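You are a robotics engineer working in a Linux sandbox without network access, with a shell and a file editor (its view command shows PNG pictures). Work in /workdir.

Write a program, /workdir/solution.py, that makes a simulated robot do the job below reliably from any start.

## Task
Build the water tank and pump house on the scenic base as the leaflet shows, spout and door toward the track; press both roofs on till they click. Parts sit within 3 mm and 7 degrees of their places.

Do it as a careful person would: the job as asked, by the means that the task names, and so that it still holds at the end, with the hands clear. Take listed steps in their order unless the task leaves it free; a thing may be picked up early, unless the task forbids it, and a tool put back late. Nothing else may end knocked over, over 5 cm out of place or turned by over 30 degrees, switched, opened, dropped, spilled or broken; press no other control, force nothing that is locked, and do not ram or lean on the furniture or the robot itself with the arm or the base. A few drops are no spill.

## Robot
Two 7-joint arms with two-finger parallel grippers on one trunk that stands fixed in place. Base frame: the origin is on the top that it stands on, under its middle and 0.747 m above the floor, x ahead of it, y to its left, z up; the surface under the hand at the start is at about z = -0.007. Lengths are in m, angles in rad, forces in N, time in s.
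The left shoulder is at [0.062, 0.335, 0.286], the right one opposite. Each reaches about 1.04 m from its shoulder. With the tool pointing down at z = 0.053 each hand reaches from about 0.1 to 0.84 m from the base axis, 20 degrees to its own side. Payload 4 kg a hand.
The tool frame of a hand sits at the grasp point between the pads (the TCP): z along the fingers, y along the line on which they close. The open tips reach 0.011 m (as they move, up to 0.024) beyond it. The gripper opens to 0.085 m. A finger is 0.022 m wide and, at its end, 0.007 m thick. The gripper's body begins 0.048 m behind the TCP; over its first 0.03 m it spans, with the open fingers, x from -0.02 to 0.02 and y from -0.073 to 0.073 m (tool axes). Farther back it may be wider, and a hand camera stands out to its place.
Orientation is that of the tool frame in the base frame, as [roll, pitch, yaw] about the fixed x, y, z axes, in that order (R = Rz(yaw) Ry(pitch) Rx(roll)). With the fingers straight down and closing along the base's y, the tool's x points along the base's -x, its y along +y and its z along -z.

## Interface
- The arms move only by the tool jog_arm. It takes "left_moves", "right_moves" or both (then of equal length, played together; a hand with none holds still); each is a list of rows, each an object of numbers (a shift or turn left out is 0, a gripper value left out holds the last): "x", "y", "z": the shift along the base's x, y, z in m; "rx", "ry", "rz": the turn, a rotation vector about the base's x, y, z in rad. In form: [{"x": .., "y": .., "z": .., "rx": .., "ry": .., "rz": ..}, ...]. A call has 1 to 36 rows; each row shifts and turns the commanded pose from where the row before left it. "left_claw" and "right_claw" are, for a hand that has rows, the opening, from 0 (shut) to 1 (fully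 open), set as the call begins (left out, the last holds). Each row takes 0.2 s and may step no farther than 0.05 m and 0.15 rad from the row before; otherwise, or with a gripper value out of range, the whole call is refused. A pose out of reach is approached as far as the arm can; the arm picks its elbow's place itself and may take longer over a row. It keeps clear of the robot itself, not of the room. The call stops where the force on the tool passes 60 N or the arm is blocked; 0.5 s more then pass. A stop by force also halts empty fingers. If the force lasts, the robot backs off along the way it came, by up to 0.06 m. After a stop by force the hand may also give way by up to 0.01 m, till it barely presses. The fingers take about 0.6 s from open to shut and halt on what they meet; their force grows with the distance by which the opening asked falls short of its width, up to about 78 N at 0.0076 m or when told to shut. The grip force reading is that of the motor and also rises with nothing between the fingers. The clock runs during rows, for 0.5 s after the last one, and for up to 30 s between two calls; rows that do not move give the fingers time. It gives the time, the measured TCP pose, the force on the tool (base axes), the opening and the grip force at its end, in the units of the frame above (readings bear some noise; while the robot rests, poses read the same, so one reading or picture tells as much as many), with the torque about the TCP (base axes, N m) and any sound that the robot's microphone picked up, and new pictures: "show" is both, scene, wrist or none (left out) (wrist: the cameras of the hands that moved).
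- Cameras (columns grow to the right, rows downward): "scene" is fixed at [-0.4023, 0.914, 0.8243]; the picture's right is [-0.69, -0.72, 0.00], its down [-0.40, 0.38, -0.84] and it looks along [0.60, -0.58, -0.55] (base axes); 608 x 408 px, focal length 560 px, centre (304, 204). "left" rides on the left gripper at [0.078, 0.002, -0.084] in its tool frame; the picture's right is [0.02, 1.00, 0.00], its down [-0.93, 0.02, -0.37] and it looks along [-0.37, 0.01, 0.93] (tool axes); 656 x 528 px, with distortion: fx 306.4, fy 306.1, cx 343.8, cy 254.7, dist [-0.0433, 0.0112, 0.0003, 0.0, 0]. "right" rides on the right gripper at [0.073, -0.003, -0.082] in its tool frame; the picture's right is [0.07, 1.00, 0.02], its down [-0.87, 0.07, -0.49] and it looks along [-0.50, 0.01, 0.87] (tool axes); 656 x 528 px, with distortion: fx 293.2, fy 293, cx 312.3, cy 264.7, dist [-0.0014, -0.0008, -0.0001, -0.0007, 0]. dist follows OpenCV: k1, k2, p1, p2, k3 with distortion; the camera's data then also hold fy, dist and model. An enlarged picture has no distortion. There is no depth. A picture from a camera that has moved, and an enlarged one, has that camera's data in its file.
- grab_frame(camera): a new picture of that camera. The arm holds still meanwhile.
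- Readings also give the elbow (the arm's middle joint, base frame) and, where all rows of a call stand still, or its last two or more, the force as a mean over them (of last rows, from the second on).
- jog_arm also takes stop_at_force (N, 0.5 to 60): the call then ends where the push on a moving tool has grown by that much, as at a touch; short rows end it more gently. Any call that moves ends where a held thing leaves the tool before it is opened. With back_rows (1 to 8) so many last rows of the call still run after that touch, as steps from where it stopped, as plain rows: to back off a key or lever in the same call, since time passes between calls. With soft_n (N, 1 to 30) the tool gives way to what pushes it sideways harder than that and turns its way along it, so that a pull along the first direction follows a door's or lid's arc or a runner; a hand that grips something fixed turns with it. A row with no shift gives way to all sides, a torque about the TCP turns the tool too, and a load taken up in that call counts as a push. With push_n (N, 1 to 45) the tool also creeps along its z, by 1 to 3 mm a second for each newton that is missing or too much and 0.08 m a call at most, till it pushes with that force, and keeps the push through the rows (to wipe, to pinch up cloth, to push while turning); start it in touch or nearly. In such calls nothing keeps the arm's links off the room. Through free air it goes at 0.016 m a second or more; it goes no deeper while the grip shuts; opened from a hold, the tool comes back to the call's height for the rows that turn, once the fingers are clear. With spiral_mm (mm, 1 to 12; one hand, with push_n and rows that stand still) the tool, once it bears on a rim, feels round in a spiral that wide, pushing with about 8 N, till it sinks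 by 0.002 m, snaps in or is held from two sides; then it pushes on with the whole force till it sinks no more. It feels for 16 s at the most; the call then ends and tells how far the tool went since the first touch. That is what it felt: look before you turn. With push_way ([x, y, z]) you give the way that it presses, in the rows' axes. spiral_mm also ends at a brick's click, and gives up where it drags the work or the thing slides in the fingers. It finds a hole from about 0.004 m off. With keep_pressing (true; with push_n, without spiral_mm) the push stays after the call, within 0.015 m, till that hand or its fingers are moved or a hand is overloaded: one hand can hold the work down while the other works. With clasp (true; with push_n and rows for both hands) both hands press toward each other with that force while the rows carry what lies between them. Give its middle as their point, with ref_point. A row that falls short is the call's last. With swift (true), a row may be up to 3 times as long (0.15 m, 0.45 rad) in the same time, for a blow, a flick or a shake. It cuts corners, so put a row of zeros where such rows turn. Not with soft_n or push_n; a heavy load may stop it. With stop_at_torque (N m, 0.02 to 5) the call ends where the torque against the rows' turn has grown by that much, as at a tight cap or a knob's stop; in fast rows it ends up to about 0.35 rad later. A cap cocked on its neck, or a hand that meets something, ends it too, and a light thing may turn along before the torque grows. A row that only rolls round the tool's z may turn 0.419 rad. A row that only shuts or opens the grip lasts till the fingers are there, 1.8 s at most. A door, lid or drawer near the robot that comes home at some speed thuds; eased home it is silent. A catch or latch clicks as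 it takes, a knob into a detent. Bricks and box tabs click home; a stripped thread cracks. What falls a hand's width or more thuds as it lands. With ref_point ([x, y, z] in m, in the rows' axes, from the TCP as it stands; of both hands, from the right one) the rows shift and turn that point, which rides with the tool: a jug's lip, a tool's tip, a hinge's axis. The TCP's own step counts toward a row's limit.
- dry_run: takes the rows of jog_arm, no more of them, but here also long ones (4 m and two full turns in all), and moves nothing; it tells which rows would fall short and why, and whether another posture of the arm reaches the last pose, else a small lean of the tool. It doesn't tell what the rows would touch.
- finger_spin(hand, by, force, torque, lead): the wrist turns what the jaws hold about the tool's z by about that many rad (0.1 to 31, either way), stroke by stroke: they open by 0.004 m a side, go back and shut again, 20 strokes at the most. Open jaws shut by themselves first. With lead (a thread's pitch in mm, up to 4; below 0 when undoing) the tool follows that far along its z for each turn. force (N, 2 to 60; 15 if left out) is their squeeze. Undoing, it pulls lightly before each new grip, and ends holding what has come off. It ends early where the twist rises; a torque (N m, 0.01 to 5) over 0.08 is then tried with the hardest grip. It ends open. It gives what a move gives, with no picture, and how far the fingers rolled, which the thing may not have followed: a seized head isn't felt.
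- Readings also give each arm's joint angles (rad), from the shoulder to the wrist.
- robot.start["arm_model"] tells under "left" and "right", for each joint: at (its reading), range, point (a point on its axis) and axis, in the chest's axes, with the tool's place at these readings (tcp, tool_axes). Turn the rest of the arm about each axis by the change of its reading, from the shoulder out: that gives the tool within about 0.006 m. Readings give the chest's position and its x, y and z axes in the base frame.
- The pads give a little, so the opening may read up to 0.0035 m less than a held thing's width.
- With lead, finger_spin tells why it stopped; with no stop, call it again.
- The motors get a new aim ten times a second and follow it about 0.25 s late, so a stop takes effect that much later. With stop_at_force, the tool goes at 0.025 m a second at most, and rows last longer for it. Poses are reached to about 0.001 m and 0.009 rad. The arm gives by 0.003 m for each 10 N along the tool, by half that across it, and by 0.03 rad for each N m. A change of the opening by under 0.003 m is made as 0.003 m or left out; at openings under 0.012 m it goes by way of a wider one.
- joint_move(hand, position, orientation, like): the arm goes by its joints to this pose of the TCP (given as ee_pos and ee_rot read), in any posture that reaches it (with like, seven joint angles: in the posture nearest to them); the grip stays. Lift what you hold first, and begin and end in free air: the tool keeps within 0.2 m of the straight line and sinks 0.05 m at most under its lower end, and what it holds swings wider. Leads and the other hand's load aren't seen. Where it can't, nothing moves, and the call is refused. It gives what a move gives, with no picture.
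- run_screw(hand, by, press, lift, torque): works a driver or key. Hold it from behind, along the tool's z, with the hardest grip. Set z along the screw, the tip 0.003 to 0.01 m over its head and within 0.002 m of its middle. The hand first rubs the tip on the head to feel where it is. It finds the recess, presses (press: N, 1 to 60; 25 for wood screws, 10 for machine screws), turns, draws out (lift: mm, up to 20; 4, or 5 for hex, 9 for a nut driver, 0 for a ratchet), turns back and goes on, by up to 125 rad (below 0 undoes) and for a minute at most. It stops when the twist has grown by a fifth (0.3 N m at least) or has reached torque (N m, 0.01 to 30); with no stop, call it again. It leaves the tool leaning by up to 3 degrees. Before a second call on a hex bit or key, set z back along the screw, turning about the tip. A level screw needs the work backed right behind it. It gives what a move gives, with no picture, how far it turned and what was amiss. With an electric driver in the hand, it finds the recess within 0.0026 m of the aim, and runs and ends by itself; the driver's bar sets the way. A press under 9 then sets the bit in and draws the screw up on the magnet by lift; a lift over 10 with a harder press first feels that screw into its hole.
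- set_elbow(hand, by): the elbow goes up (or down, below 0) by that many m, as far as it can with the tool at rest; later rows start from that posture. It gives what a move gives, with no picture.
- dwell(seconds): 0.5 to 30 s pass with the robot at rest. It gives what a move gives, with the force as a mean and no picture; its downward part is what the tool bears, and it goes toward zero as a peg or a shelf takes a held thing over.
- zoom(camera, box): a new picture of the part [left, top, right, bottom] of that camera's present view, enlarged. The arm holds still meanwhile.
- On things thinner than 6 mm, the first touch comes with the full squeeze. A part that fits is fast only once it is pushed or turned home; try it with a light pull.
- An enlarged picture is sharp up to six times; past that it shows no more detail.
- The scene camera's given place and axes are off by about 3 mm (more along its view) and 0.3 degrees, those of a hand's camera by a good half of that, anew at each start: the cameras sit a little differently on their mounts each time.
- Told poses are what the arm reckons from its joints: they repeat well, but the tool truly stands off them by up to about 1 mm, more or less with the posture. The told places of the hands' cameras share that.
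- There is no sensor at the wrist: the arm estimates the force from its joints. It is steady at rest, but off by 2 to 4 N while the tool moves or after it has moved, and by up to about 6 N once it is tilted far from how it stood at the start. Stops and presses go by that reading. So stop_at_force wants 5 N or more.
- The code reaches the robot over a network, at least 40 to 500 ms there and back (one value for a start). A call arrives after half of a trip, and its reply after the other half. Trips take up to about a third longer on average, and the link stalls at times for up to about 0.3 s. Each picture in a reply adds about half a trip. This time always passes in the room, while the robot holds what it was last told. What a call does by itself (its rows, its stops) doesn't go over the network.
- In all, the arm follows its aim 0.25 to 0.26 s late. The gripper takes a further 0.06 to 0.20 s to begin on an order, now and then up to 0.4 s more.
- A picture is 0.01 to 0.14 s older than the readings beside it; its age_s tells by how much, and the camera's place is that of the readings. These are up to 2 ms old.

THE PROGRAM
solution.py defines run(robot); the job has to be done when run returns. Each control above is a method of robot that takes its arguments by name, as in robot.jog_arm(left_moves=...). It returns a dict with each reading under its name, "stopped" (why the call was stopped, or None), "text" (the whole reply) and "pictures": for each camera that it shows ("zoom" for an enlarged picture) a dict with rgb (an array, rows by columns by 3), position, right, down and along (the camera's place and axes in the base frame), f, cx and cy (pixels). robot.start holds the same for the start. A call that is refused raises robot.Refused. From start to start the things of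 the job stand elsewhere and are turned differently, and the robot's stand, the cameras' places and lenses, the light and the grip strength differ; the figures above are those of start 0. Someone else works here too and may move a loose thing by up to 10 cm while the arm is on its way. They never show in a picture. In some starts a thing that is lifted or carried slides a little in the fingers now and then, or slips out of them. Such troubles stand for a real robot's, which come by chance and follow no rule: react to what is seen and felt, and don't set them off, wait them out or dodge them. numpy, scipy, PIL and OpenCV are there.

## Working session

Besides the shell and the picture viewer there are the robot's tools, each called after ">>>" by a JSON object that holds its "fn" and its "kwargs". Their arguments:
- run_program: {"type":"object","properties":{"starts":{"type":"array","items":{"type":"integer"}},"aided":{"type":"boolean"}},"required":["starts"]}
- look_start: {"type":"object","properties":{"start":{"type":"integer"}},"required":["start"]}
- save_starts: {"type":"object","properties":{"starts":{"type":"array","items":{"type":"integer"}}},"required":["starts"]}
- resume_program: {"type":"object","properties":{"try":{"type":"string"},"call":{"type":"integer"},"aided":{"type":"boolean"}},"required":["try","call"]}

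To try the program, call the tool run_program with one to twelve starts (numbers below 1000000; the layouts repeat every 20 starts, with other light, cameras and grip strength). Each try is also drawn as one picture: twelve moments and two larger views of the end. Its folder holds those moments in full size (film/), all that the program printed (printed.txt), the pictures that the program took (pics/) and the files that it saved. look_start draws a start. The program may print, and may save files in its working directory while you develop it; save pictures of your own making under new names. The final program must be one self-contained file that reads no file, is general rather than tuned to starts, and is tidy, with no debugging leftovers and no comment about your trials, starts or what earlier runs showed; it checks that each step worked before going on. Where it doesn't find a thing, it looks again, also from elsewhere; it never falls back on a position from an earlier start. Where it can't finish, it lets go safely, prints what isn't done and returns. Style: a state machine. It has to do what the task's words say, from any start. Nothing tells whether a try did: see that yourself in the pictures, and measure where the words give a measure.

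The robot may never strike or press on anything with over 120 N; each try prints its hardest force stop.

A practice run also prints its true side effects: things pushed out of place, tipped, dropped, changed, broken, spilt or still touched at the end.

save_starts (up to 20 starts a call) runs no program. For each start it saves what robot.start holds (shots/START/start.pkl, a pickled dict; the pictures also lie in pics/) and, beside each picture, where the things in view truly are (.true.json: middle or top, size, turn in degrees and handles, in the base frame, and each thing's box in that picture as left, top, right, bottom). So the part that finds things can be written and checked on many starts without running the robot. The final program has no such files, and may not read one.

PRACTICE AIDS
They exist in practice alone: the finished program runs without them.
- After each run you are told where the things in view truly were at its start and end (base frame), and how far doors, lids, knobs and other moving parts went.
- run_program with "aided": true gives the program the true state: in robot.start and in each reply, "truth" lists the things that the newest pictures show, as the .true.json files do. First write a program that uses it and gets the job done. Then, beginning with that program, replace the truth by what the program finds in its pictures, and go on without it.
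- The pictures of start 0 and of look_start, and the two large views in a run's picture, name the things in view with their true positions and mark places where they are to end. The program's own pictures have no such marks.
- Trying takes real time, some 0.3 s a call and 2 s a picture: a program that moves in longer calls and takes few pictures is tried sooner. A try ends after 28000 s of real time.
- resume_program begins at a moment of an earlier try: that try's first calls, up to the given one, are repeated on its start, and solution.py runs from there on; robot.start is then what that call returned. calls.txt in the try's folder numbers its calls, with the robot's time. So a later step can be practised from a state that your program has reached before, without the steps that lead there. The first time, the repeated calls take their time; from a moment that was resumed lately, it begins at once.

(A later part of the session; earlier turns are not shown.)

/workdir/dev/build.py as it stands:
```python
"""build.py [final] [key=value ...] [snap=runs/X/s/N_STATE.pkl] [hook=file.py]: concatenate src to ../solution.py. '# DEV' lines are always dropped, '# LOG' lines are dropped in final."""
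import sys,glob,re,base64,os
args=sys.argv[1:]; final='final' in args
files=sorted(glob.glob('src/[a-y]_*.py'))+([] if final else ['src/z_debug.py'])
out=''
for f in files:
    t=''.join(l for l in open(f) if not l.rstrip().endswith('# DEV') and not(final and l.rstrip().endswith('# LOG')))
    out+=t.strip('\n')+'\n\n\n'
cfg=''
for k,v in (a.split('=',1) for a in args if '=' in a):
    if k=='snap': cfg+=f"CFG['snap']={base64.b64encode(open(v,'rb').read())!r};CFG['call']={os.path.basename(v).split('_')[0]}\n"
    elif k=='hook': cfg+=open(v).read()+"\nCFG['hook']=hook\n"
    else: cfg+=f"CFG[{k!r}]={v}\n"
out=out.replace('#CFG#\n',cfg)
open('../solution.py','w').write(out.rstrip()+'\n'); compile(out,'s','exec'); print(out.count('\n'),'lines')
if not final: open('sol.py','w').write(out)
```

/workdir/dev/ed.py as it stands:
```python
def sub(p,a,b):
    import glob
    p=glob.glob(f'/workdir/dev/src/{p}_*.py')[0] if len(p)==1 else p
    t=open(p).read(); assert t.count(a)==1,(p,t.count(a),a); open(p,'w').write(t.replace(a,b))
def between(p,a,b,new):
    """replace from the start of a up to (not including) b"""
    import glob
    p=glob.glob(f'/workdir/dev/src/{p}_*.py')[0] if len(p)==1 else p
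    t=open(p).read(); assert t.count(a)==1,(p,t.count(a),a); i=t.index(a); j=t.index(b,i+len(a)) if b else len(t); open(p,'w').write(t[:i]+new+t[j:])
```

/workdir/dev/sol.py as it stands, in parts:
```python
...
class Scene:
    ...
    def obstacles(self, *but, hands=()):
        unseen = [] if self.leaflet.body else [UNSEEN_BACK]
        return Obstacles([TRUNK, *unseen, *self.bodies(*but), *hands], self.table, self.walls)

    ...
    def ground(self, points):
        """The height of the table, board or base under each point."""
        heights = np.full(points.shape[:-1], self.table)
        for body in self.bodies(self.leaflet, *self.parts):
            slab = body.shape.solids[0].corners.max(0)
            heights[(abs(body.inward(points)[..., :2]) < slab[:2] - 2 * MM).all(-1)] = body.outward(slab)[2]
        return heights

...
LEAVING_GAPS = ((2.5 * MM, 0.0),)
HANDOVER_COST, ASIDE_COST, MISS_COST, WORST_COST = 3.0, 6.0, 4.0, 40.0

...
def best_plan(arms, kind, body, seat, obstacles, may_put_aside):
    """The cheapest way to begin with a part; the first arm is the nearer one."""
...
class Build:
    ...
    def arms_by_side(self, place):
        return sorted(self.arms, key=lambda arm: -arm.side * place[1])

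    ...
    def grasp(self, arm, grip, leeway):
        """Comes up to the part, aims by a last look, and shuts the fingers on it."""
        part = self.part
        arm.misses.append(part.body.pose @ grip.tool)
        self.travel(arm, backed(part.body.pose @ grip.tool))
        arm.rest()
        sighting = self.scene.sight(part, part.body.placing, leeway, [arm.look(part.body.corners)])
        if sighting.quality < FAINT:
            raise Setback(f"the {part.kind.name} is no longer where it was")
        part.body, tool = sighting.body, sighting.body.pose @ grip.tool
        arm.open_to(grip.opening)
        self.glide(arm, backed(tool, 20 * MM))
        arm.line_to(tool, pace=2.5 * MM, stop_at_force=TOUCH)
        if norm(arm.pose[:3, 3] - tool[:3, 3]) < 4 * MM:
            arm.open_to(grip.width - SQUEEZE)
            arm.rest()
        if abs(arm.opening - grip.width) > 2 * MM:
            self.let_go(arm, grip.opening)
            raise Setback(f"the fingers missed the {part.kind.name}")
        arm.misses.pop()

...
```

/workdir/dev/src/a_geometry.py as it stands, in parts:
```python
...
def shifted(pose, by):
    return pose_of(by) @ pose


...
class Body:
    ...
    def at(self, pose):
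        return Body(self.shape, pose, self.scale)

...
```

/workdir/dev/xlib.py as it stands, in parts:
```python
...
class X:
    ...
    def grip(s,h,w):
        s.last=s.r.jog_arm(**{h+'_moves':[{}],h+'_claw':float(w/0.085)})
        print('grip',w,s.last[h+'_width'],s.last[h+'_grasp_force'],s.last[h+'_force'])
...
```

```bash
cd /workdir/runs; sed -n '523,536p;600,650p' 016_start109/log.txt | grep -v "claw=1\|^CHOOSE" | cut -c1-160 | head -48; grep -A6 "^SET_DOWN" 016_start112/log.txt | cut -c1-160
```

```text
    445 joi r   -> [ 255.6 -311.3   87.7] F[-1.5  2.9  0.6] w84.8 g0   
  m164 sight end wall g1 p138+1 q=0.70 0.69 0.68 0.62 moved [-1.2  1.8  0.3] [ 0.1  0.  -0.3] err [-0.8  0.5 -2. ] yaw -0.2 tilt 1/0
    448 jog r  right_claw=0.19 -> [ 255.8 -311.1   87.9] F[-1.4  2.8  0.5] w16.0 g0   
    449 jog r [ -5.9   6.3 -23.6] stop_at_force=12.00 -> [ 249.4 -305.4   64.4] F[-1.1  2.7  0.6] w16.0 g0   
    450 jog r [ -3.1   4.4 -19.4] stop_at_force=8.00 -> [ 247.2 -299.9   44.8] F[-0.5  1.5  2.1] w16.0 g0   
    451 jog r  right_claw=0.00 -> [ 247.2 -300.    45. ] F[-0.3  1.5  2.2] w4.5 g52   
    453 jog r [ 0.  0. 40.] stop_at_force=12.00 -> [ 246.9 -300.1   84.9] F[-2.5  2.9  0.8] w4.5 g52   
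SET_DOWN call 453 t=998 real=1405 end wall
    454 jog r [ 0.   0.  11.1] stop_at_force=12.00 -> [ 246.9 -300.3   96.2] F[-0.2  2.1  0.1] w4.5 g52   
    455 joi r   -> [ 443.  -223.4   95.8] F[-2.4  1.5  1.6] w4.5 g52   
    456 jog r [ -0.1  -0.2 -29.8] stop_at_force=12.00 -> [ 442.8 -224.    66.3] F[-1.1  2.9  0. ] w4.5 g52   
    457 jog r [  0.    0.  -27.3] stop_at_force=8.00 -> [ 442.6 -223.6   39.5] F[-1.4  3.2  0.9] w3.8 g52   
    458 jog r  right_claw=0.19 -> [ 442.7 -223.8   39.4] F[-1.4  3.2  0.9] w16.0 g0   
    459 jog r [ -2.7 -11.5  43.4]  -> [ 439.9 -235.2   82.5] F[-2.1  3.3  0.2] w16.0 g0   
    509 joi r   -> [ 267.2 -319.7   89.8] F[-1.8  0.3  0.2] w84.8 g0   
  m183 sight end wall g1 p154+1 q=0.77 0.77 0.76 0.76 moved [0.6 1.5 0.2] [ 0.1  0.1 -0.5] err [-0.1  0.2 -0.1] yaw -0.6 tilt 0/0
    512 jog r  right_claw=0.19 -> [ 267.3 -319.8   90. ] F[-1.6  0.3  0.1] w16.0 g0   
    513 jog r [ -3.2  -4.1 -23.8] stop_at_force=12.00 -> [ 263.  -324.3   66.8] F[0.1 0.5 0.7] w16.0 g0   
    514 jog r [ -2.1  -3.7 -19.9] stop_at_force=8.00 -> [ 262.2 -327.3   46.4] F[-1.7  2.3  0.8] w16.0 g0   
    515 jog r  right_claw=0.00 -> [ 262.1 -327.7   46.4] F[-1.5  1.6  0.6] w4.5 g52   
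    517 jog r [ 0.  0. 40.] stop_at_force=12.00 -> [ 262.7 -327.9   86.6] F[-1.7  1.4 -0.2] w4.5 g52   
SET_DOWN call 517 t=1133 real=1548 end wall
    518 joi r   -> [ 454.  -257.2   65.7] F[-1.4  0.5  0.3] w4.5 g52   
    519 jog r [  0.    0.  -26.7] stop_at_force=8.00 -> [ 453.9 -257.    40.7] F[-1.3  3.   4.4] w4.5 g53   
    520 jog r  right_claw=0.19 -> [ 453.8 -257.    40.6] F[-0.9  3.1  0.6] w16.0 g0   
    521 jog r [-4.  11.2 43.4]  -> [ 449.1 -246.2   82.7] F[-0.3 -0.2 -1.4] w16.0 g0   
INSPECT call 521 t=1144 real=1559 end wall
    523 joi r   -> [ 425.1 -269.7  163.5] F[-2.1 -0.7  0.8] w85.1 g0   
    526 joi r   -> [ 447.8 -263.   166.6] F[-0.9  0.6 -1.1] w85.1 g0   
  m184 sight end wall g36 p155+2 q=0.48 0.32 0.25  err [0.9 3.4 7.1] yaw 0.4 tilt 93/90
    529 joi r   -> [ 459.8 -291.4  156.7] F[-1.8  1.3  0. ] w85.1 g0   
  m185 sight end wall g42 p155+3 q=0.74 0.73 0.73  err [-0.1  0.5 -2.3] yaw -0.3 tilt 91/90
  identify end wall [('e', 0.76), ('e', 0.76), ('e', 0.76)]
PLAN call 532 t=1165 real=1577 end wall
RECOVER call 532 t=1165 real=1590 end wall
    534 jog r [ 0.   0.  43.3]  -> [ 460.4 -291.5  200.4] F[-0.3  3.  -1.8] w85.1 g0   
INSPECT call 534 t=1182 real=1597 end wall
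    535 joi r   -> [ 412.5 -273.7  147.9] F[-2.3 -1.1  0.7] w85.1 g0   
    538 joi r   -> [ 434.5 -266.6  150.4] F[-0.6  1.1 -0.2] w85.1 g0   
  m186 sight end wall g36 p159+2 q=0.74 0.73 0.73  err [ 0.   0.3 -1.7] yaw -0.3 tilt 91/90
  identify end wall [('e', 0.76), ('e', 0.76), ('e', 0.74)]
  m187 sight gabled roof g1 p161+1 q=0.80 0.80 moved [0.1 1.4 0.4] [-0.   0.   0.4] err [0.9 0.6 0.2] yaw -0.4 tilt 0/0
PLAN call 541 t=1192 real=1608 end wall
RECOVER call 541 t=1192 real=1619 end wall
    543 jog r [ 0.   0.  49.5]  -> [ 434.9 -266.6  200.8] F[-1.4  0.1 -1.8] w85.1 g0   
INSPECT call 543 t=1208 real=1626 end wall
    544 joi r   -> [ 468.1 -285.5  148.1] F[-0.8  2.5  0.2] w85.1 g0   
    547 joi r   -> [ 437.9 -260.1  151.7] F[ 0.3  0.4 -2.7] w85.1 g0   
SET_DOWN call 464 t=1078 real=1455 end wall
    465 joi r   -> [ 395.2 -394.    63.9] F[0.1 0.7 0.9] w4.6 g73   
    466 jog r [  0.    0.  -27.2] stop_at_force=8.00 -> [ 395.4 -394.3   38.8] F[0.5 1.3 0.5] w4.6 g73  in row 19 (right hand): the force on the tool changed by
    467 jog r  right_claw=0.19 -> [ 395.4 -394.3   38.7] F[0.7 1.2 0.3] w16.0 g0   
    468 jog r [-12.8  18.4  39.1]  -> [ 382.6 -375.    77.9] F[1.2 0.3 1.5] w16.0 g0   
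CHOOSE call 468 t=1092 real=1469 end wall
INSPECT call 468 t=1092 real=1469 end wall
--
SET_DOWN call 523 t=1239 real=1616 end wall
    524 joi r   -> [ 389.5 -343.9   63.5] F[0.1 1.6 0.8] w4.6 g73   
    525 jog r [  0.    0.  -26.9] stop_at_force=8.00 -> [ 389.5 -343.9   38.2] F[-1.1  1.5  5. ] w4.6 g73   
    526 jog r  right_claw=0.19 -> [ 389.5 -343.9   38.1] F[-0.3  1.  -0.3] w16.0 g0   
    527 jog r [ -6.7 -21.5  38.9]  -> [ 382.7 -365.6   75.8] F[0.5 1.4 0.3] w16.0 g0   
CHOOSE call 527 t=1251 real=1628 end wall
INSPECT call 527 t=1251 real=1628 end wall
```

```bash
cd /workdir/dev; cat > /tmp/e.py <<'E'
from ed import *
sub('g','HANDOVER_COST, ASIDE_COST, MISS_COST, WORST_COST = 3.0, 6.0, 4.0, 40.0','HANDOVER_COST, ASIDE_COST, MISS_COST, WORST_COST = 3.0, 10.0, 4.0, 45.0')
sub('h','''        part = self.part
        self.chosen = best_plan(self.arms_by_side(part.body.middle), part.kind, part.body, self.seat,
                                self.scene.obstacles(part), may_put_aside=not (self.chosen and self.chosen.aside))
''','''        """Picks the arm and the grip.  A part that seems to be sunk into the ground really lies on it."""
        part, corners = self.part, self.part.body.corners
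        body = part.body.at(shifted(part.body.pose, Z * max(0, *self.scene.ground(corners) - corners[:, 2])))
        self.chosen = best_plan(self.arms_by_side(body.middle), part.kind, body, self.seat,
                                self.scene.obstacles(part), may_put_aside=not (self.chosen and self.chosen.aside))
''')
E
./py /tmp/e.py; python build.py limit=6000; ./py mock.py 9 | tail -c 200 & ./py mock.py 12 | tail -c 200; wait
```

```text
2234 lines
12 62s 16 OK ['r c8.7 w4+12 z31 o6 t30', 'r c8.7 w4+12 z31 o6 t30']
9 63s 16 2x jog to no posture [262.3 324.4  56.1]; 1x viewpoint: there is no clear way; OK ['r c7.7 w4+12 z24 o2 t15', 'r c7.7 w4+12 z24 o2 t15']
```

>>> {"fn": "run_program", "kwargs": {"starts": [200,201,202,204,206,209,211,213], "aided": true}}

```text
start 200: the program ran to its end; ended at 38 s after 30 calls; force stops 0; side effects: none; picture: runs/017_start200/film.png
truly, at the start (base frame, m): scenic base middle [0.367, 0.012, 0.019], turned -85.0 degrees; red pipe casing middle [0.2, 0.379, 0.016], turned -131.0 degrees; timber frame middle [0.272, 0.374, 0.022], turned 96.0 degrees; timber frame middle [0.269, 0.34, 0.022], turned 95.0 degrees; tank platform middle [0.32, 0.415, 0.004], turned 17.0 degrees; water tank middle [0.342, 0.306, 0.02], turned 113.0 degrees; white model ladder middle [0.277, 0.233, 0.045], turned -85.0 degrees; door wall middle [0.285, -0.224, 0.015], turned -115.0 degrees; two-window wall middle [0.326, -0.211, 0.015], turned 23.0 degrees; end wall middle [0.306, -0.316, 0.015], turned 48.0 degrees; end wall middle [0.319, -0.34, 0.015], turned 5.0 degrees; brick chimney middle [0.408, -0.327, 0.009], turned -1.0 degrees; round green roof middle [0.379, 0.232, 0.012], turned 11.0 degrees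; grey gabled roof middle [0.413, -0.234, 0.01], turned -172.0 degrees; water stop leaflet middle [0.594, -0.038, 0.125], turned -84.0 degrees; pump house parts board middle [0.346, -0.263, 0.003], turned -85.0 degrees
truly, at the end (base frame, m): scenic base middle [0.367, 0.012, 0.019], turned -85.0 degrees; red pipe casing middle [0.2, 0.379, 0.016], turned -131.0 degrees; timber frame middle [0.272, 0.374, 0.022], turned 96.0 degrees; timber frame middle [0.269, 0.34, 0.022], turned 95.0 degrees; tank platform middle [0.32, 0.415, 0.004], turned 17.0 degrees; water tank middle [0.342, 0.306, 0.02], turned 113.0 degrees; white model ladder middle [0.277, 0.233, 0.045], turned -85.0 degrees; door wall middle [0.285, -0.224, 0.015], turned -115.0 degrees; two-window wall middle [0.326, -0.211, 0.015], turned 23.0 degrees; end wall middle [0.306, -0.316, 0.015], turned 48.0 degrees; end wall middle [0.319, -0.34, 0.015], turned 5.0 degrees; brick chimney middle [0.408, -0.327, 0.009], turned -1.0 degrees; round green roof middle [0.379, 0.232, 0.012], turned 11.0 degrees; grey gabled roof middle [0.413, -0.234, 0.01], turned -172.0 degrees; pump house parts board middle [0.346, -0.263, 0.003], turned -85.0 degrees; water stop leaflet middle [0.594, -0.038, 0.125], turned -84.0 degrees
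prepare: there is no clear way
survey: there is no clear way
survey: there is no clear way
survey: there is no clear way
survey: there is no clear way
survey: there is no clear way
survey: there is no clear way
survey: there is no clear way
survey: there is no clear way
survey: there is no clear way
parking: there is no clear way
Not done: pipe casing, timber frame, timber frame, tank platform, water tank, round roof, ladder, door wall, two-window wall, end wall, end wall, gabled roof, chimney
real 33 s, cpu 2 s, 1 pictures, 126 MB

start 201: the program ran to its end; ended at 1112 s after 596 calls; force stops 0; side effects: none; picture: runs/017_start201/film.png
truly, at the start (base frame, m): scenic base middle [0.366, 0.014, 0.023], turned -92.0 degrees; red pipe casing middle [0.249, 0.455, 0.021], turned 0.0 degrees; timber frame middle [0.313, 0.386, 0.027], turned 84.0 degrees; timber frame middle [0.305, 0.331, 0.027], turned 77.0 degrees; tank platform middle [0.389, 0.39, 0.007], turned 7.0 degrees; water tank middle [0.382, 0.301, 0.025], turned 12.0 degrees; white model ladder middle [0.301, 0.241, 0.05], turned -92.0 degrees; door wall middle [0.294, -0.183, 0.019], turned 69.0 degrees; two-window wall middle [0.316, -0.216, 0.019], turned 73.0 degrees; end wall middle [0.308, -0.258, 0.019], turned 166.0 degrees; end wall middle [0.302, -0.317, 0.019], turned 67.0 degrees; brick chimney middle [0.323, -0.368, 0.007], turned -98.0 degrees; round green roof middle [0.38, 0.216, 0.016], turned 151.0 degrees; grey gabled roof middle [0.396, -0.244, 0.014], turned 19.0 degrees; water stop leaflet middle [0.584, -0.031, 0.128], turned -96.0 degrees; pump house parts board middle [0.33, -0.245, 0.006], turned -101.0 degrees
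truly, at the end (base frame, m): scenic base middle [0.366, 0.015, 0.023], turned -92.0 degrees; red pipe casing middle [0.383, 0.074, 0.04], turned -92.0 degrees; timber frame middle [0.382, 0.053, 0.04], turned -92.0 degrees; timber frame middle [0.383, 0.096, 0.04], turned -92.0 degrees; tank platform middle [0.383, 0.074, 0.067], turned -92.0 degrees; water tank middle [0.375, 0.074, 0.092], turned -92.0 degrees; white model ladder middle [0.381, 0.037, 0.064], turned -92.0 degrees; door wall middle [0.365, -0.056, 0.032], turned 88.0 degrees; end wall middle [0.382, -0.081, 0.032], turned -2.0 degrees; brick chimney middle [0.383, -0.057, 0.077], turned -90.0 degrees; round green roof middle [0.383, 0.073, 0.125], turned 128.0 degrees; grey gabled roof middle [0.383, -0.057, 0.058], turned 87.0 degrees; water tank parts board middle [0.349, 0.315, 0.003], turned -92.0 degrees; pump house parts board middle [0.33, -0.245, 0.006], turned -101.0 degrees; water stop leaflet middle [0.584, -0.031, 0.128], turned -96.0 degrees
The water tank and the pump house are built.
real 1593 s, cpu 217 s, 182 pictures, 317 MB

start 202: the program ran to its end; ended at 1270 s after 642 calls; force stops 0; side effects: none; picture: runs/017_start202/film.png
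truly, at the start (base frame, m): scenic base middle [0.36, 0.05, 0.028], turned -79.0 degrees; red pipe casing middle [0.166, 0.337, 0.026], turned 68.0 degrees; timber frame middle [0.214, 0.398, 0.032], turned 118.0 degrees; timber frame middle [0.221, 0.369, 0.032], turned 101.0 degrees; tank platform middle [0.306, 0.464, 0.012], turned 83.0 degrees; water tank middle [0.342, 0.35, 0.03], turned 180.0 degrees; white model ladder middle [0.244, 0.252, 0.057], turned -79.0 degrees; door wall middle [0.372, -0.154, 0.024], turned 40.0 degrees; two-window wall middle [0.334, -0.179, 0.024], turned -73.0 degrees; end wall middle [0.368, -0.262, 0.024], turned -59.0 degrees; end wall middle [0.363, -0.302, 0.024], turned -87.0 degrees; brick chimney middle [0.426, -0.304, 0.017], turned -25.0 degrees; round green roof middle [0.436, -0.163, 0.021], turned 5.0 degrees; grey gabled roof middle [0.335, 0.235, 0.019], turned -83.0 degrees; water stop leaflet middle [0.572, 0.139, 0.132], turned -80.0 degrees; pump house parts board middle [0.388, -0.216, 0.011], turned -82.0 degrees
truly, at the end (base frame, m): scenic base middle [0.362, 0.05, 0.028], turned -79.0 degrees; red pipe casing middle [0.364, 0.115, 0.046], turned -168.0 degrees; timber frame middle [0.368, 0.093, 0.046], turned 101.0 degrees; timber frame middle [0.36, 0.137, 0.046], turned 101.0 degrees; tank platform middle [0.364, 0.116, 0.074], turned 102.0 degrees; water tank middle [0.354, 0.114, 0.101], turned -78.0 degrees; white model ladder middle [0.372, 0.077, 0.071], turned -79.0 degrees; door wall middle [0.378, -0.022, 0.038], turned 101.0 degrees; end wall middle [0.392, 0.007, 0.038], turned 11.0 degrees; end wall middle [0.402, -0.042, 0.038], turned -169.0 degrees; brick chimney middle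 [0.396, -0.018, 0.085], turned 11.0 degrees; round green roof middle [0.363, 0.116, 0.135], turned 28.0 degrees; grey gabled roof middle [0.397, -0.018, 0.065], turned 101.0 degrees; water tank parts board middle [0.273, 0.34, 0.007], turned -79.0 degrees; pump house parts board middle [0.388, -0.216, 0.011], turned -82.0 degrees; water stop leaflet middle [0.572, 0.139, 0.132], turned -80.0 degrees
carry: stopped (left hand): the held thing left the tool; the commanded pose is now the measured one
The water tank and the pump house are built.
real 1867 s, cpu 269 s, 191 pictures, 364 MB

start 204: the program ran to its end; ended at 1247 s after 620 calls; force stops 0; side effects: none; picture: runs/017_start204/film.png
truly, at the start (base frame, m): scenic base middle [0.281, -0.053, 0.024], turned -93.0 degrees; red pipe casing middle [0.233, 0.234, 0.028], turned 162.0 degrees; timber frame middle [0.229, 0.316, 0.028], turned 74.0 degrees; timber frame middle [0.22, 0.289, 0.028], turned 87.0 degrees; tank platform middle [0.329, 0.325, 0.008], turned 91.0 degrees; water tank middle [0.324, 0.234, 0.026], turned 179.0 degrees; white model ladder middle [0.215, 0.17, 0.053], turned -93.0 degrees; door wall middle [0.216, -0.283, 0.02], turned -24.0 degrees; two-window wall middle [0.26, -0.287, 0.02], turned 126.0 degrees; end wall middle [0.223, -0.388, 0.02], turned 34.0 degrees; end wall middle [0.229, -0.417, 0.02], turned -146.0 degrees; brick chimney middle [0.261, -0.336, 0.013], turned 173.0 degrees; round green roof middle [0.325, 0.155, 0.017], turned -75.0 degrees; grey gabled roof middle [0.295, -0.406, 0.015], turned 32.0 degrees; water stop leaflet middle [0.506, 0.014, 0.128], turned -94.0 degrees; water tank parts board middle [0.265, 0.248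, 0.003], turned -93.0 degrees
truly, at the end (base frame, m): scenic base middle [0.28, -0.054, 0.024], turned -93.0 degrees; red pipe casing middle [0.298, 0.01, 0.042], turned 178.0 degrees; timber frame middle [0.297, -0.013, 0.042], turned -93.0 degrees; timber frame middle [0.299, 0.032, 0.042], turned 87.0 degrees; tank platform middle [0.298, 0.009, 0.07], turned 87.0 degrees; water tank middle [0.288, 0.009, 0.097], turned -93.0 degrees; white model ladder middle [0.296, -0.03, 0.067], turned -93.0 degrees; door wall middle [0.278, -0.128, 0.034], turned -93.0 degrees; two-window wall middle [0.316, -0.13, 0.034], turned 87.0 degrees; end wall middle [0.298, -0.104, 0.034], turned 177.0 degrees; end wall middle [0.297, -0.154, 0.034], turned 178.0 degrees; brick chimney middle [0.298, -0.129, 0.081], turned 177.0 degrees; round green roof middle [0.298, 0.008, 0.132], turned -87.0 degrees; grey gabled roof middle [0.297, -0.129, 0.061], turned 88.0 degrees; pump house parts board middle [0.27, -0.337, 0.006], turned -93.0 degrees; water tank parts board middle [0.265, 0.248, 0.003], turned -93.0 degrees
take: the chimney is no longer where it was
inspect: the chimney is not where it seemed to be
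The water tank and the pump house are built.
real 1713 s, cpu 249 s, 194 pictures, 336 MB

start 206: the program ran to its end; ended at 1194 s after 586 calls; force stops 0; side effects: none; picture: runs/017_start206/film.png
truly, at the start (base frame, m): scenic base middle [0.385, 0.024, 0.023], turned -94.0 degrees; red pipe casing middle [0.356, 0.321, 0.026], turned 124.0 degrees; timber frame middle [0.329, 0.441, 0.027], turned 88.0 degrees; timber frame middle [0.333, 0.368, 0.027], turned 86.0 degrees; tank platform middle [0.431, 0.408, 0.007], turned 4.0 degrees; water tank middle [0.418, 0.295, 0.025], turned 76.0 degrees; white model ladder middle [0.325, 0.25, 0.051], turned -94.0 degrees; door wall middle [0.316, -0.195, 0.018], turned 72.0 degrees; two-window wall middle [0.372, -0.206, 0.018], turned 61.0 degrees; end wall middle [0.301, -0.293, 0.018], turned -125.0 degrees; end wall middle [0.305, -0.332, 0.018], turned 50.0 degrees; brick chimney middle [0.378, -0.283, 0.012], turned 176.0 degrees; round green roof middle [0.442, -0.257, 0.016], turned 21.0 degrees; grey gabled roof middle [0.438, 0.221, 0.013], turned 69.0 degrees; pump house parts board middle [0.361, -0.261, 0.005], turned -108.0 degrees; water stop leaflet middle [0.614, 0.004, 0.127], turned -94.0 degrees
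truly, at the end (base frame, m): scenic base middle [0.385, 0.025, 0.023], turned -94.0 degrees; red pipe casing middle [0.404, 0.086, 0.041], turned 176.0 degrees; timber frame middle [0.403, 0.064, 0.041], turned -94.0 degrees; timber frame middle [0.405, 0.109, 0.041], turned 87.0 degrees; tank platform middle [0.404, 0.087, 0.069], turned -94.0 degrees; water tank middle [0.395, 0.088, 0.095], turned -94.0 degrees; white model ladder middle [0.402, 0.048, 0.065], turned -94.0 degrees; door wall middle [0.382, -0.049, 0.033], turned 86.0 degrees; end wall middle [0.402, -0.025, 0.033], turned 176.0 degrees; end wall middle [0.399, -0.075, 0.033], turned -4.0 degrees; brick chimney middle [0.401, -0.05, 0.079], turned 177.0 degrees; round green roof middle [0.404, 0.087, 0.129], turned 53.0 degrees; grey gabled roof middle [0.401, -0.05, 0.059], turned -94.0 degrees; water tank parts board middle [0.376, 0.326, 0.002], turned -94.0 degrees; pump house parts board middle [0.361, -0.261, 0.005], turned -108.0 degrees
The water tank and the pump house are built.
real 1688 s, cpu 258 s, 178 pictures, 367 MB

start 209: the program ran to its end; ended at 1385 s after 709 calls; force stops 0; side effects: none; picture: runs/017_start209/film.png
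truly, at the start (base frame, m): scenic base middle [0.327, 0.009, 0.021], turned -92.0 degrees; red pipe casing middle [0.201, 0.309, 0.018], turned -62.0 degrees; timber frame middle [0.26, 0.41, 0.024], turned 85.0 degrees; timber frame middle [0.261, 0.321, 0.024], turned 69.0 degrees; tank platform middle [0.349, 0.446, 0.003], turned -178.0 degrees; water tank middle [0.336, 0.293, 0.022], turned 103.0 degrees; white model ladder middle [0.26, 0.236, 0.048], turned -92.0 degrees; door wall middle [0.238, -0.223, 0.016], turned 41.0 degrees; two-window wall middle [0.275, -0.219, 0.016], turned 45.0 degrees; end wall middle [0.244, -0.298, 0.017], turned -43.0 degrees; end wall middle [0.258, -0.332, 0.017], turned -127.0 degrees; brick chimney middle [0.306, -0.24, 0.01], turned -100.0 degrees; round green roof middle [0.33, 0.219, 0.014], turned -31.0 degrees; grey gabled roof middle [0.333, -0.181, 0.012], turned -92.0 degrees; water stop leaflet middle [0.541, 0.093, 0.126], turned -95.0 degrees; water tank parts board middle [0.305, 0.31, 0.001], turned -92.0 degrees
truly, at the end (base frame, m): scenic base middle [0.327, 0.009, 0.021], turned -92.0 degrees; red pipe casing middle [0.342, 0.069, 0.038], turned -91.0 degrees; timber frame middle [0.341, 0.047, 0.038], turned -92.0 degrees; timber frame middle [0.343, 0.09, 0.038], turned -92.0 degrees; tank platform middle [0.342, 0.069, 0.064], turned 88.0 degrees; water tank middle [0.333, 0.069, 0.089], turned -92.0 degrees; white model ladder middle [0.341, 0.032, 0.061], turned -92.0 degrees; door wall middle [0.326, -0.06, 0.03], turned -91.0 degrees; two-window wall middle [0.362, -0.061, 0.03], turned 89.0 degrees; end wall middle [0.345, -0.037, 0.03], turned -2.0 degrees; end wall middle [0.344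, -0.084, 0.03], turned 179.0 degrees; brick chimney middle [0.344, -0.061, 0.074], turned -91.0 degrees; round green roof middle [0.341, 0.069, 0.121], turned -58.0 degrees; grey gabled roof middle [0.344, -0.061, 0.055], turned -92.0 degrees; water tank parts board middle [0.305, 0.31, 0.001], turned -92.0 degrees; pump house parts board middle [0.301, -0.265, 0.004], turned -86.0 degrees
carry: stopped (left hand): the held thing left the tool; the commanded pose is now the measured one
carry: stopped (right hand): the held thing left the tool; the commanded pose is now the measured one
insert: the chimney caught on the way in
The water tank and the pump house are built.
real 1955 s, cpu 309 s, 221 pictures, 324 MB

start 211: the program ran to its end; ended at 48 s after 30 calls; force stops 0; side effects: none; picture: runs/017_start211/film.png
truly, at the start (base frame, m): scenic base middle [0.315, -0.033, 0.027], turned -85.0 degrees; red pipe casing middle [0.212, 0.271, 0.031], turned -87.0 degrees; timber frame middle [0.181, 0.368, 0.031], turned 104.0 degrees; timber frame middle [0.206, 0.299, 0.031], turned -85.0 degrees; tank platform middle [0.33, 0.358, 0.01], turned -44.0 degrees; water tank middle [0.324, 0.17, 0.029], turned -68.0 degrees; white model ladder middle [0.218, 0.176, 0.056], turned -85.0 degrees; door wall middle [0.239, -0.307, 0.022], turned 165.0 degrees; two-window wall middle [0.206, -0.314, 0.022], turned 136.0 degrees; end wall middle [0.243, -0.389, 0.022], turned 98.0 degrees; end wall middle [0.281, -0.44, 0.022], turned -40.0 degrees; brick chimney middle [0.347, -0.404, 0.015], turned -17.0 degrees; round green roof middle [0.306, 0.278, 0.019], turned 37.0 degrees; grey gabled roof middle [0.329, -0.296, 0.017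], turned -109.0 degrees; water stop leaflet middle [0.521, -0.073, 0.13], turned -84.0 degrees; water tank parts board middle [0.258, 0.263, 0.005], turned -85.0 degrees
truly, at the end (base frame, m): scenic base middle [0.315, -0.033, 0.027], turned -85.0 degrees; red pipe casing middle [0.212, 0.271, 0.031], turned -87.0 degrees; timber frame middle [0.181, 0.368, 0.031], turned 104.0 degrees; timber frame middle [0.206, 0.299, 0.031], turned -85.0 degrees; tank platform middle [0.33, 0.358, 0.01], turned -44.0 degrees; water tank middle [0.324, 0.17, 0.029], turned -68.0 degrees; white model ladder middle [0.218, 0.176, 0.056], turned -85.0 degrees; door wall middle [0.239, -0.307, 0.022], turned 165.0 degrees; two-window wall middle [0.206, -0.314, 0.022], turned 136.0 degrees; end wall middle [0.243, -0.389, 0.022], turned 98.0 degrees; end wall middle [0.281, -0.44, 0.022], turned -40.0 degrees; brick chimney middle [0.347, -0.404, 0.015], turned -17.0 degrees; round green roof middle [0.306, 0.278, 0.019], turned 37.0 degrees; grey gabled roof middle [0.329, -0.296, 0.017], turned -109.0 degrees; pump house parts board middle [0.279, -0.353, 0.009], turned -80.0 degrees; water stop leaflet middle [0.521, -0.073, 0.13], turned -84.0 degrees
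prepare: there is no clear way
survey: there is no clear way
survey: there is no clear way
survey: there is no clear way
survey: there is no clear way
survey: there is no clear way
survey: there is no clear way
survey: there is no clear way
survey: there is no clear way
survey: there is no clear way
parking: there is no clear way
Not done: pipe casing, timber frame, timber frame, tank platform, water tank, round roof, ladder, door wall, two-window wall, end wall, end wall, gabled roof, chimney
real 41 s, cpu 2 s, 1 pictures, 126 MB

start 213: the program ran to its end; ended at 1282 s after 619 calls; force stops 0; side effects: none; picture: runs/017_start213/film.png
truly, at the start (base frame, m): scenic base middle [0.4, -0.025, 0.023], turned -99.0 degrees; red pipe casing middle [0.351, 0.417, 0.021], turned 136.0 degrees; timber frame middle [0.385, 0.367, 0.027], turned 81.0 degrees; timber frame middle [0.377, 0.319, 0.027], turned 81.0 degrees; tank platform middle [0.494, 0.347, 0.008], turned -95.0 degrees; water tank middle [0.445, 0.283, 0.025], turned 129.0 degrees; white model ladder middle [0.361, 0.208, 0.05], turned -99.0 degrees; door wall middle [0.322, -0.239, 0.019], turned -80.0 degrees; two-window wall middle [0.281, -0.252, 0.019], turned 162.0 degrees; end wall middle [0.285, -0.329, 0.019], turned 180.0 degrees; end wall middle [0.29, -0.371, 0.019], turned 70.0 degrees; brick chimney middle [0.317, -0.349, 0.013], turned -118.0 degrees; round green roof middle [0.455, 0.169, 0.016], turned 69.0 degrees; grey gabled roof middle [0.378, -0.41, 0.012], turned 149.0 degrees; water stop leaflet middle [0.626, 0.015, 0.129], turned -95.0 degrees; water tank parts board middle [0.415, 0.276, 0.003], turned -99.0 degrees
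truly, at the end (base frame, m): scenic base middle [0.4, -0.025, 0.023], turned -99.0 degrees; red pipe casing middle [0.423, 0.032, 0.04], turned 81.0 degrees; timber frame middle [0.419, 0.011, 0.041], turned -99.0 degrees; timber frame middle [0.426, 0.053, 0.041], turned -98.0 degrees; tank platform middle [0.422, 0.033, 0.067], turned 82.0 degrees; water tank middle [0.413, 0.034, 0.092], turned -98.0 degrees; white model ladder middle [0.418, -0.004, 0.064], turned -99.0 degrees; door wall middle [0.391, -0.095, 0.033], turned -98.0 degrees; end wall middle [0.412, -0.074, 0.033], turned 170.0 degrees; end wall middle [0.405, -0.12, 0.033], turned -9.0 degrees; brick chimney middle [0.409, -0.097, 0.077], turned -97.0 degrees; round green roof middle [0.422, 0.033, 0.124], turned 46.0 degrees; grey gabled roof middle [0.409, -0.097, 0.058], turned -98.0 degrees; pump house parts board middle [0.32, -0.298, 0.007], turned -90.0 degrees; water tank parts board middle [0.415, 0.276, 0.003], turned -99.0 degrees
carry: stopped in row 2 (left hand): the held thing left the tool; the commanded pose is now the measured one
The water tank and the pump house are built.
real 1781 s, cpu 237 s, 190 pictures, 320 MB
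```

```bash
cd /workdir; ls dev dev/src; wc -l dev/src/*; cat runs/017_start200/log.txt | head -30; cat runs/017_start211/log.txt | head
```

```text
dev:
bench.py
bench2.py
bs.py
build.py
cal_base.py
cal_parts.py
common.py
dv.py
ed.py
mock.py
mock0.py
mont.py
odd.py
ortho.py
params.py
plantest.py
poses.py
py
rv.py
scales.json
snapload.py
sol.py
src
t1.py
t2.py
t3.py
t4.py
t5.py
t6.py
t7.py
t8.py
t9.py
texts.txt
x1.py
xlib.py

dev/src:
a_geometry.py
b_kit.py
c_vision.py
d_search.py
e_arm.py
f_scene.py
g_plan.py
h_build.py
z_debug.py
   255 dev/src/a_geometry.py
   234 dev/src/b_kit.py
   196 dev/src/c_vision.py
   248 dev/src/d_search.py
   195 dev/src/e_arm.py
   310 dev/src/f_scene.py
   251 dev/src/g_plan.py
   466 dev/src/h_build.py
    83 dev/src/z_debug.py
  2238 total
PREPARE call 4 t=0 real=4 pipe casing
    5 jog r [ 0.   0.  34.4]  -> [374.1 -38.3 360.5] F[ 0.7 -0.1 -1.1] w85.2 g0   
    6 joi r   -> [ 359.9 -360.1  280.1] F[1.4 1.9 1.2] w85.2 g0   
    7 jog r  right_claw=0.71 -> [ 359.8 -360.   280. ] F[1.3 1.9 1.4] w60.3 g0   
  m1 pads pads g1 p1+1 q=0.74 moved [-0.  -0.  -0.3] [-0. -0. -0.] 
    10 jog l [ 0.   0.  71.6]  -> [548.2 447.7 360.3] F[ 0.1 -1.5  1.1] w85.2 g0   
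RECOVER call 10 t=19 real=17 pipe casing
    12 jog l   -> [548.1 447.7 360.1] F[-0.2 -1.6  1.6] w85.2 g0   
SURVEY call 12 t=21 real=19 pipe casing
RECOVER call 12 t=21 real=19 pipe casing
    14 jog l   -> [548.1 447.7 360.1] F[-0.2 -1.7  1.8] w85.2 g0   
SURVEY call 14 t=23 real=20 pipe casing
RECOVER call 14 t=23 real=20 pipe casing
    16 jog l   -> [548.1 447.7 360.1] F[ 0.1 -2.1  1.5] w85.2 g0   
SURVEY call 16 t=25 real=22 pipe casing
RECOVER call 16 t=25 real=22 pipe casing
    18 jog l   -> [548.1 447.7 360.1] F[-0.2 -2.   1.5] w85.2 g0   
SURVEY call 18 t=27 real=23 pipe casing
RECOVER call 18 t=27 real=23 pipe casing
    20 jog l   -> [548.1 447.7 360.1] F[-0.2 -1.8  1.7] w85.2 g0   
SURVEY call 20 t=29 real=25 pipe casing
RECOVER call 20 t=29 real=25 pipe casing
    22 jog l   -> [548.1 447.7 360.1] F[-0.4 -1.6  1.5] w85.2 g0   
SURVEY call 22 t=31 real=26 pipe casing
RECOVER call 22 t=31 real=26 pipe casing
    24 jog l   -> [548.1 447.7 360.1] F[ 0.  -1.8  1.5] w85.2 g0   
SURVEY call 24 t=33 real=28 pipe casing
RECOVER call 24 t=33 real=28 pipe casing
    26 jog l   -> [548.1 447.7 360.1] F[-0.1 -1.8  1.5] w85.2 g0   
SURVEY call 26 t=34 real=29 pipe casing
PREPARE call 4 t=0 real=5 pipe casing
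    5 jog r [ 0.   0.  55.6]  -> [451.3 -87.8 360.4] F[-3.5  0.5 -0.4] w85.2 g0   
    6 joi r   -> [ 360.2 -359.9  280.1] F[-1.6 -0.3  0.8] w85.2 g0   
    7 jog r  right_claw=0.71 -> [ 360.3 -359.9  280.1] F[-1.5 -0.2  0.8] w60.0 g0   
  m1 pads pads g1 p1+1 q=0.75 moved [ 0.2  0.2 -0.4] [ 0.  0. -0.] 
    10 jog l [  0.    0.  118.6]  -> [555.2 336.6 360.6] F[-0.2 -1.4 -1.7] w85.2 g0   
RECOVER call 10 t=24 real=21 pipe casing
    12 jog l   -> [555.1 336.4 360.1] F[-0.2 -1.4 -1.8] w85.2 g0   
SURVEY call 12 t=26 real=22 pipe casing
RECOVER call 12 t=26 real=22 pipe casing
```

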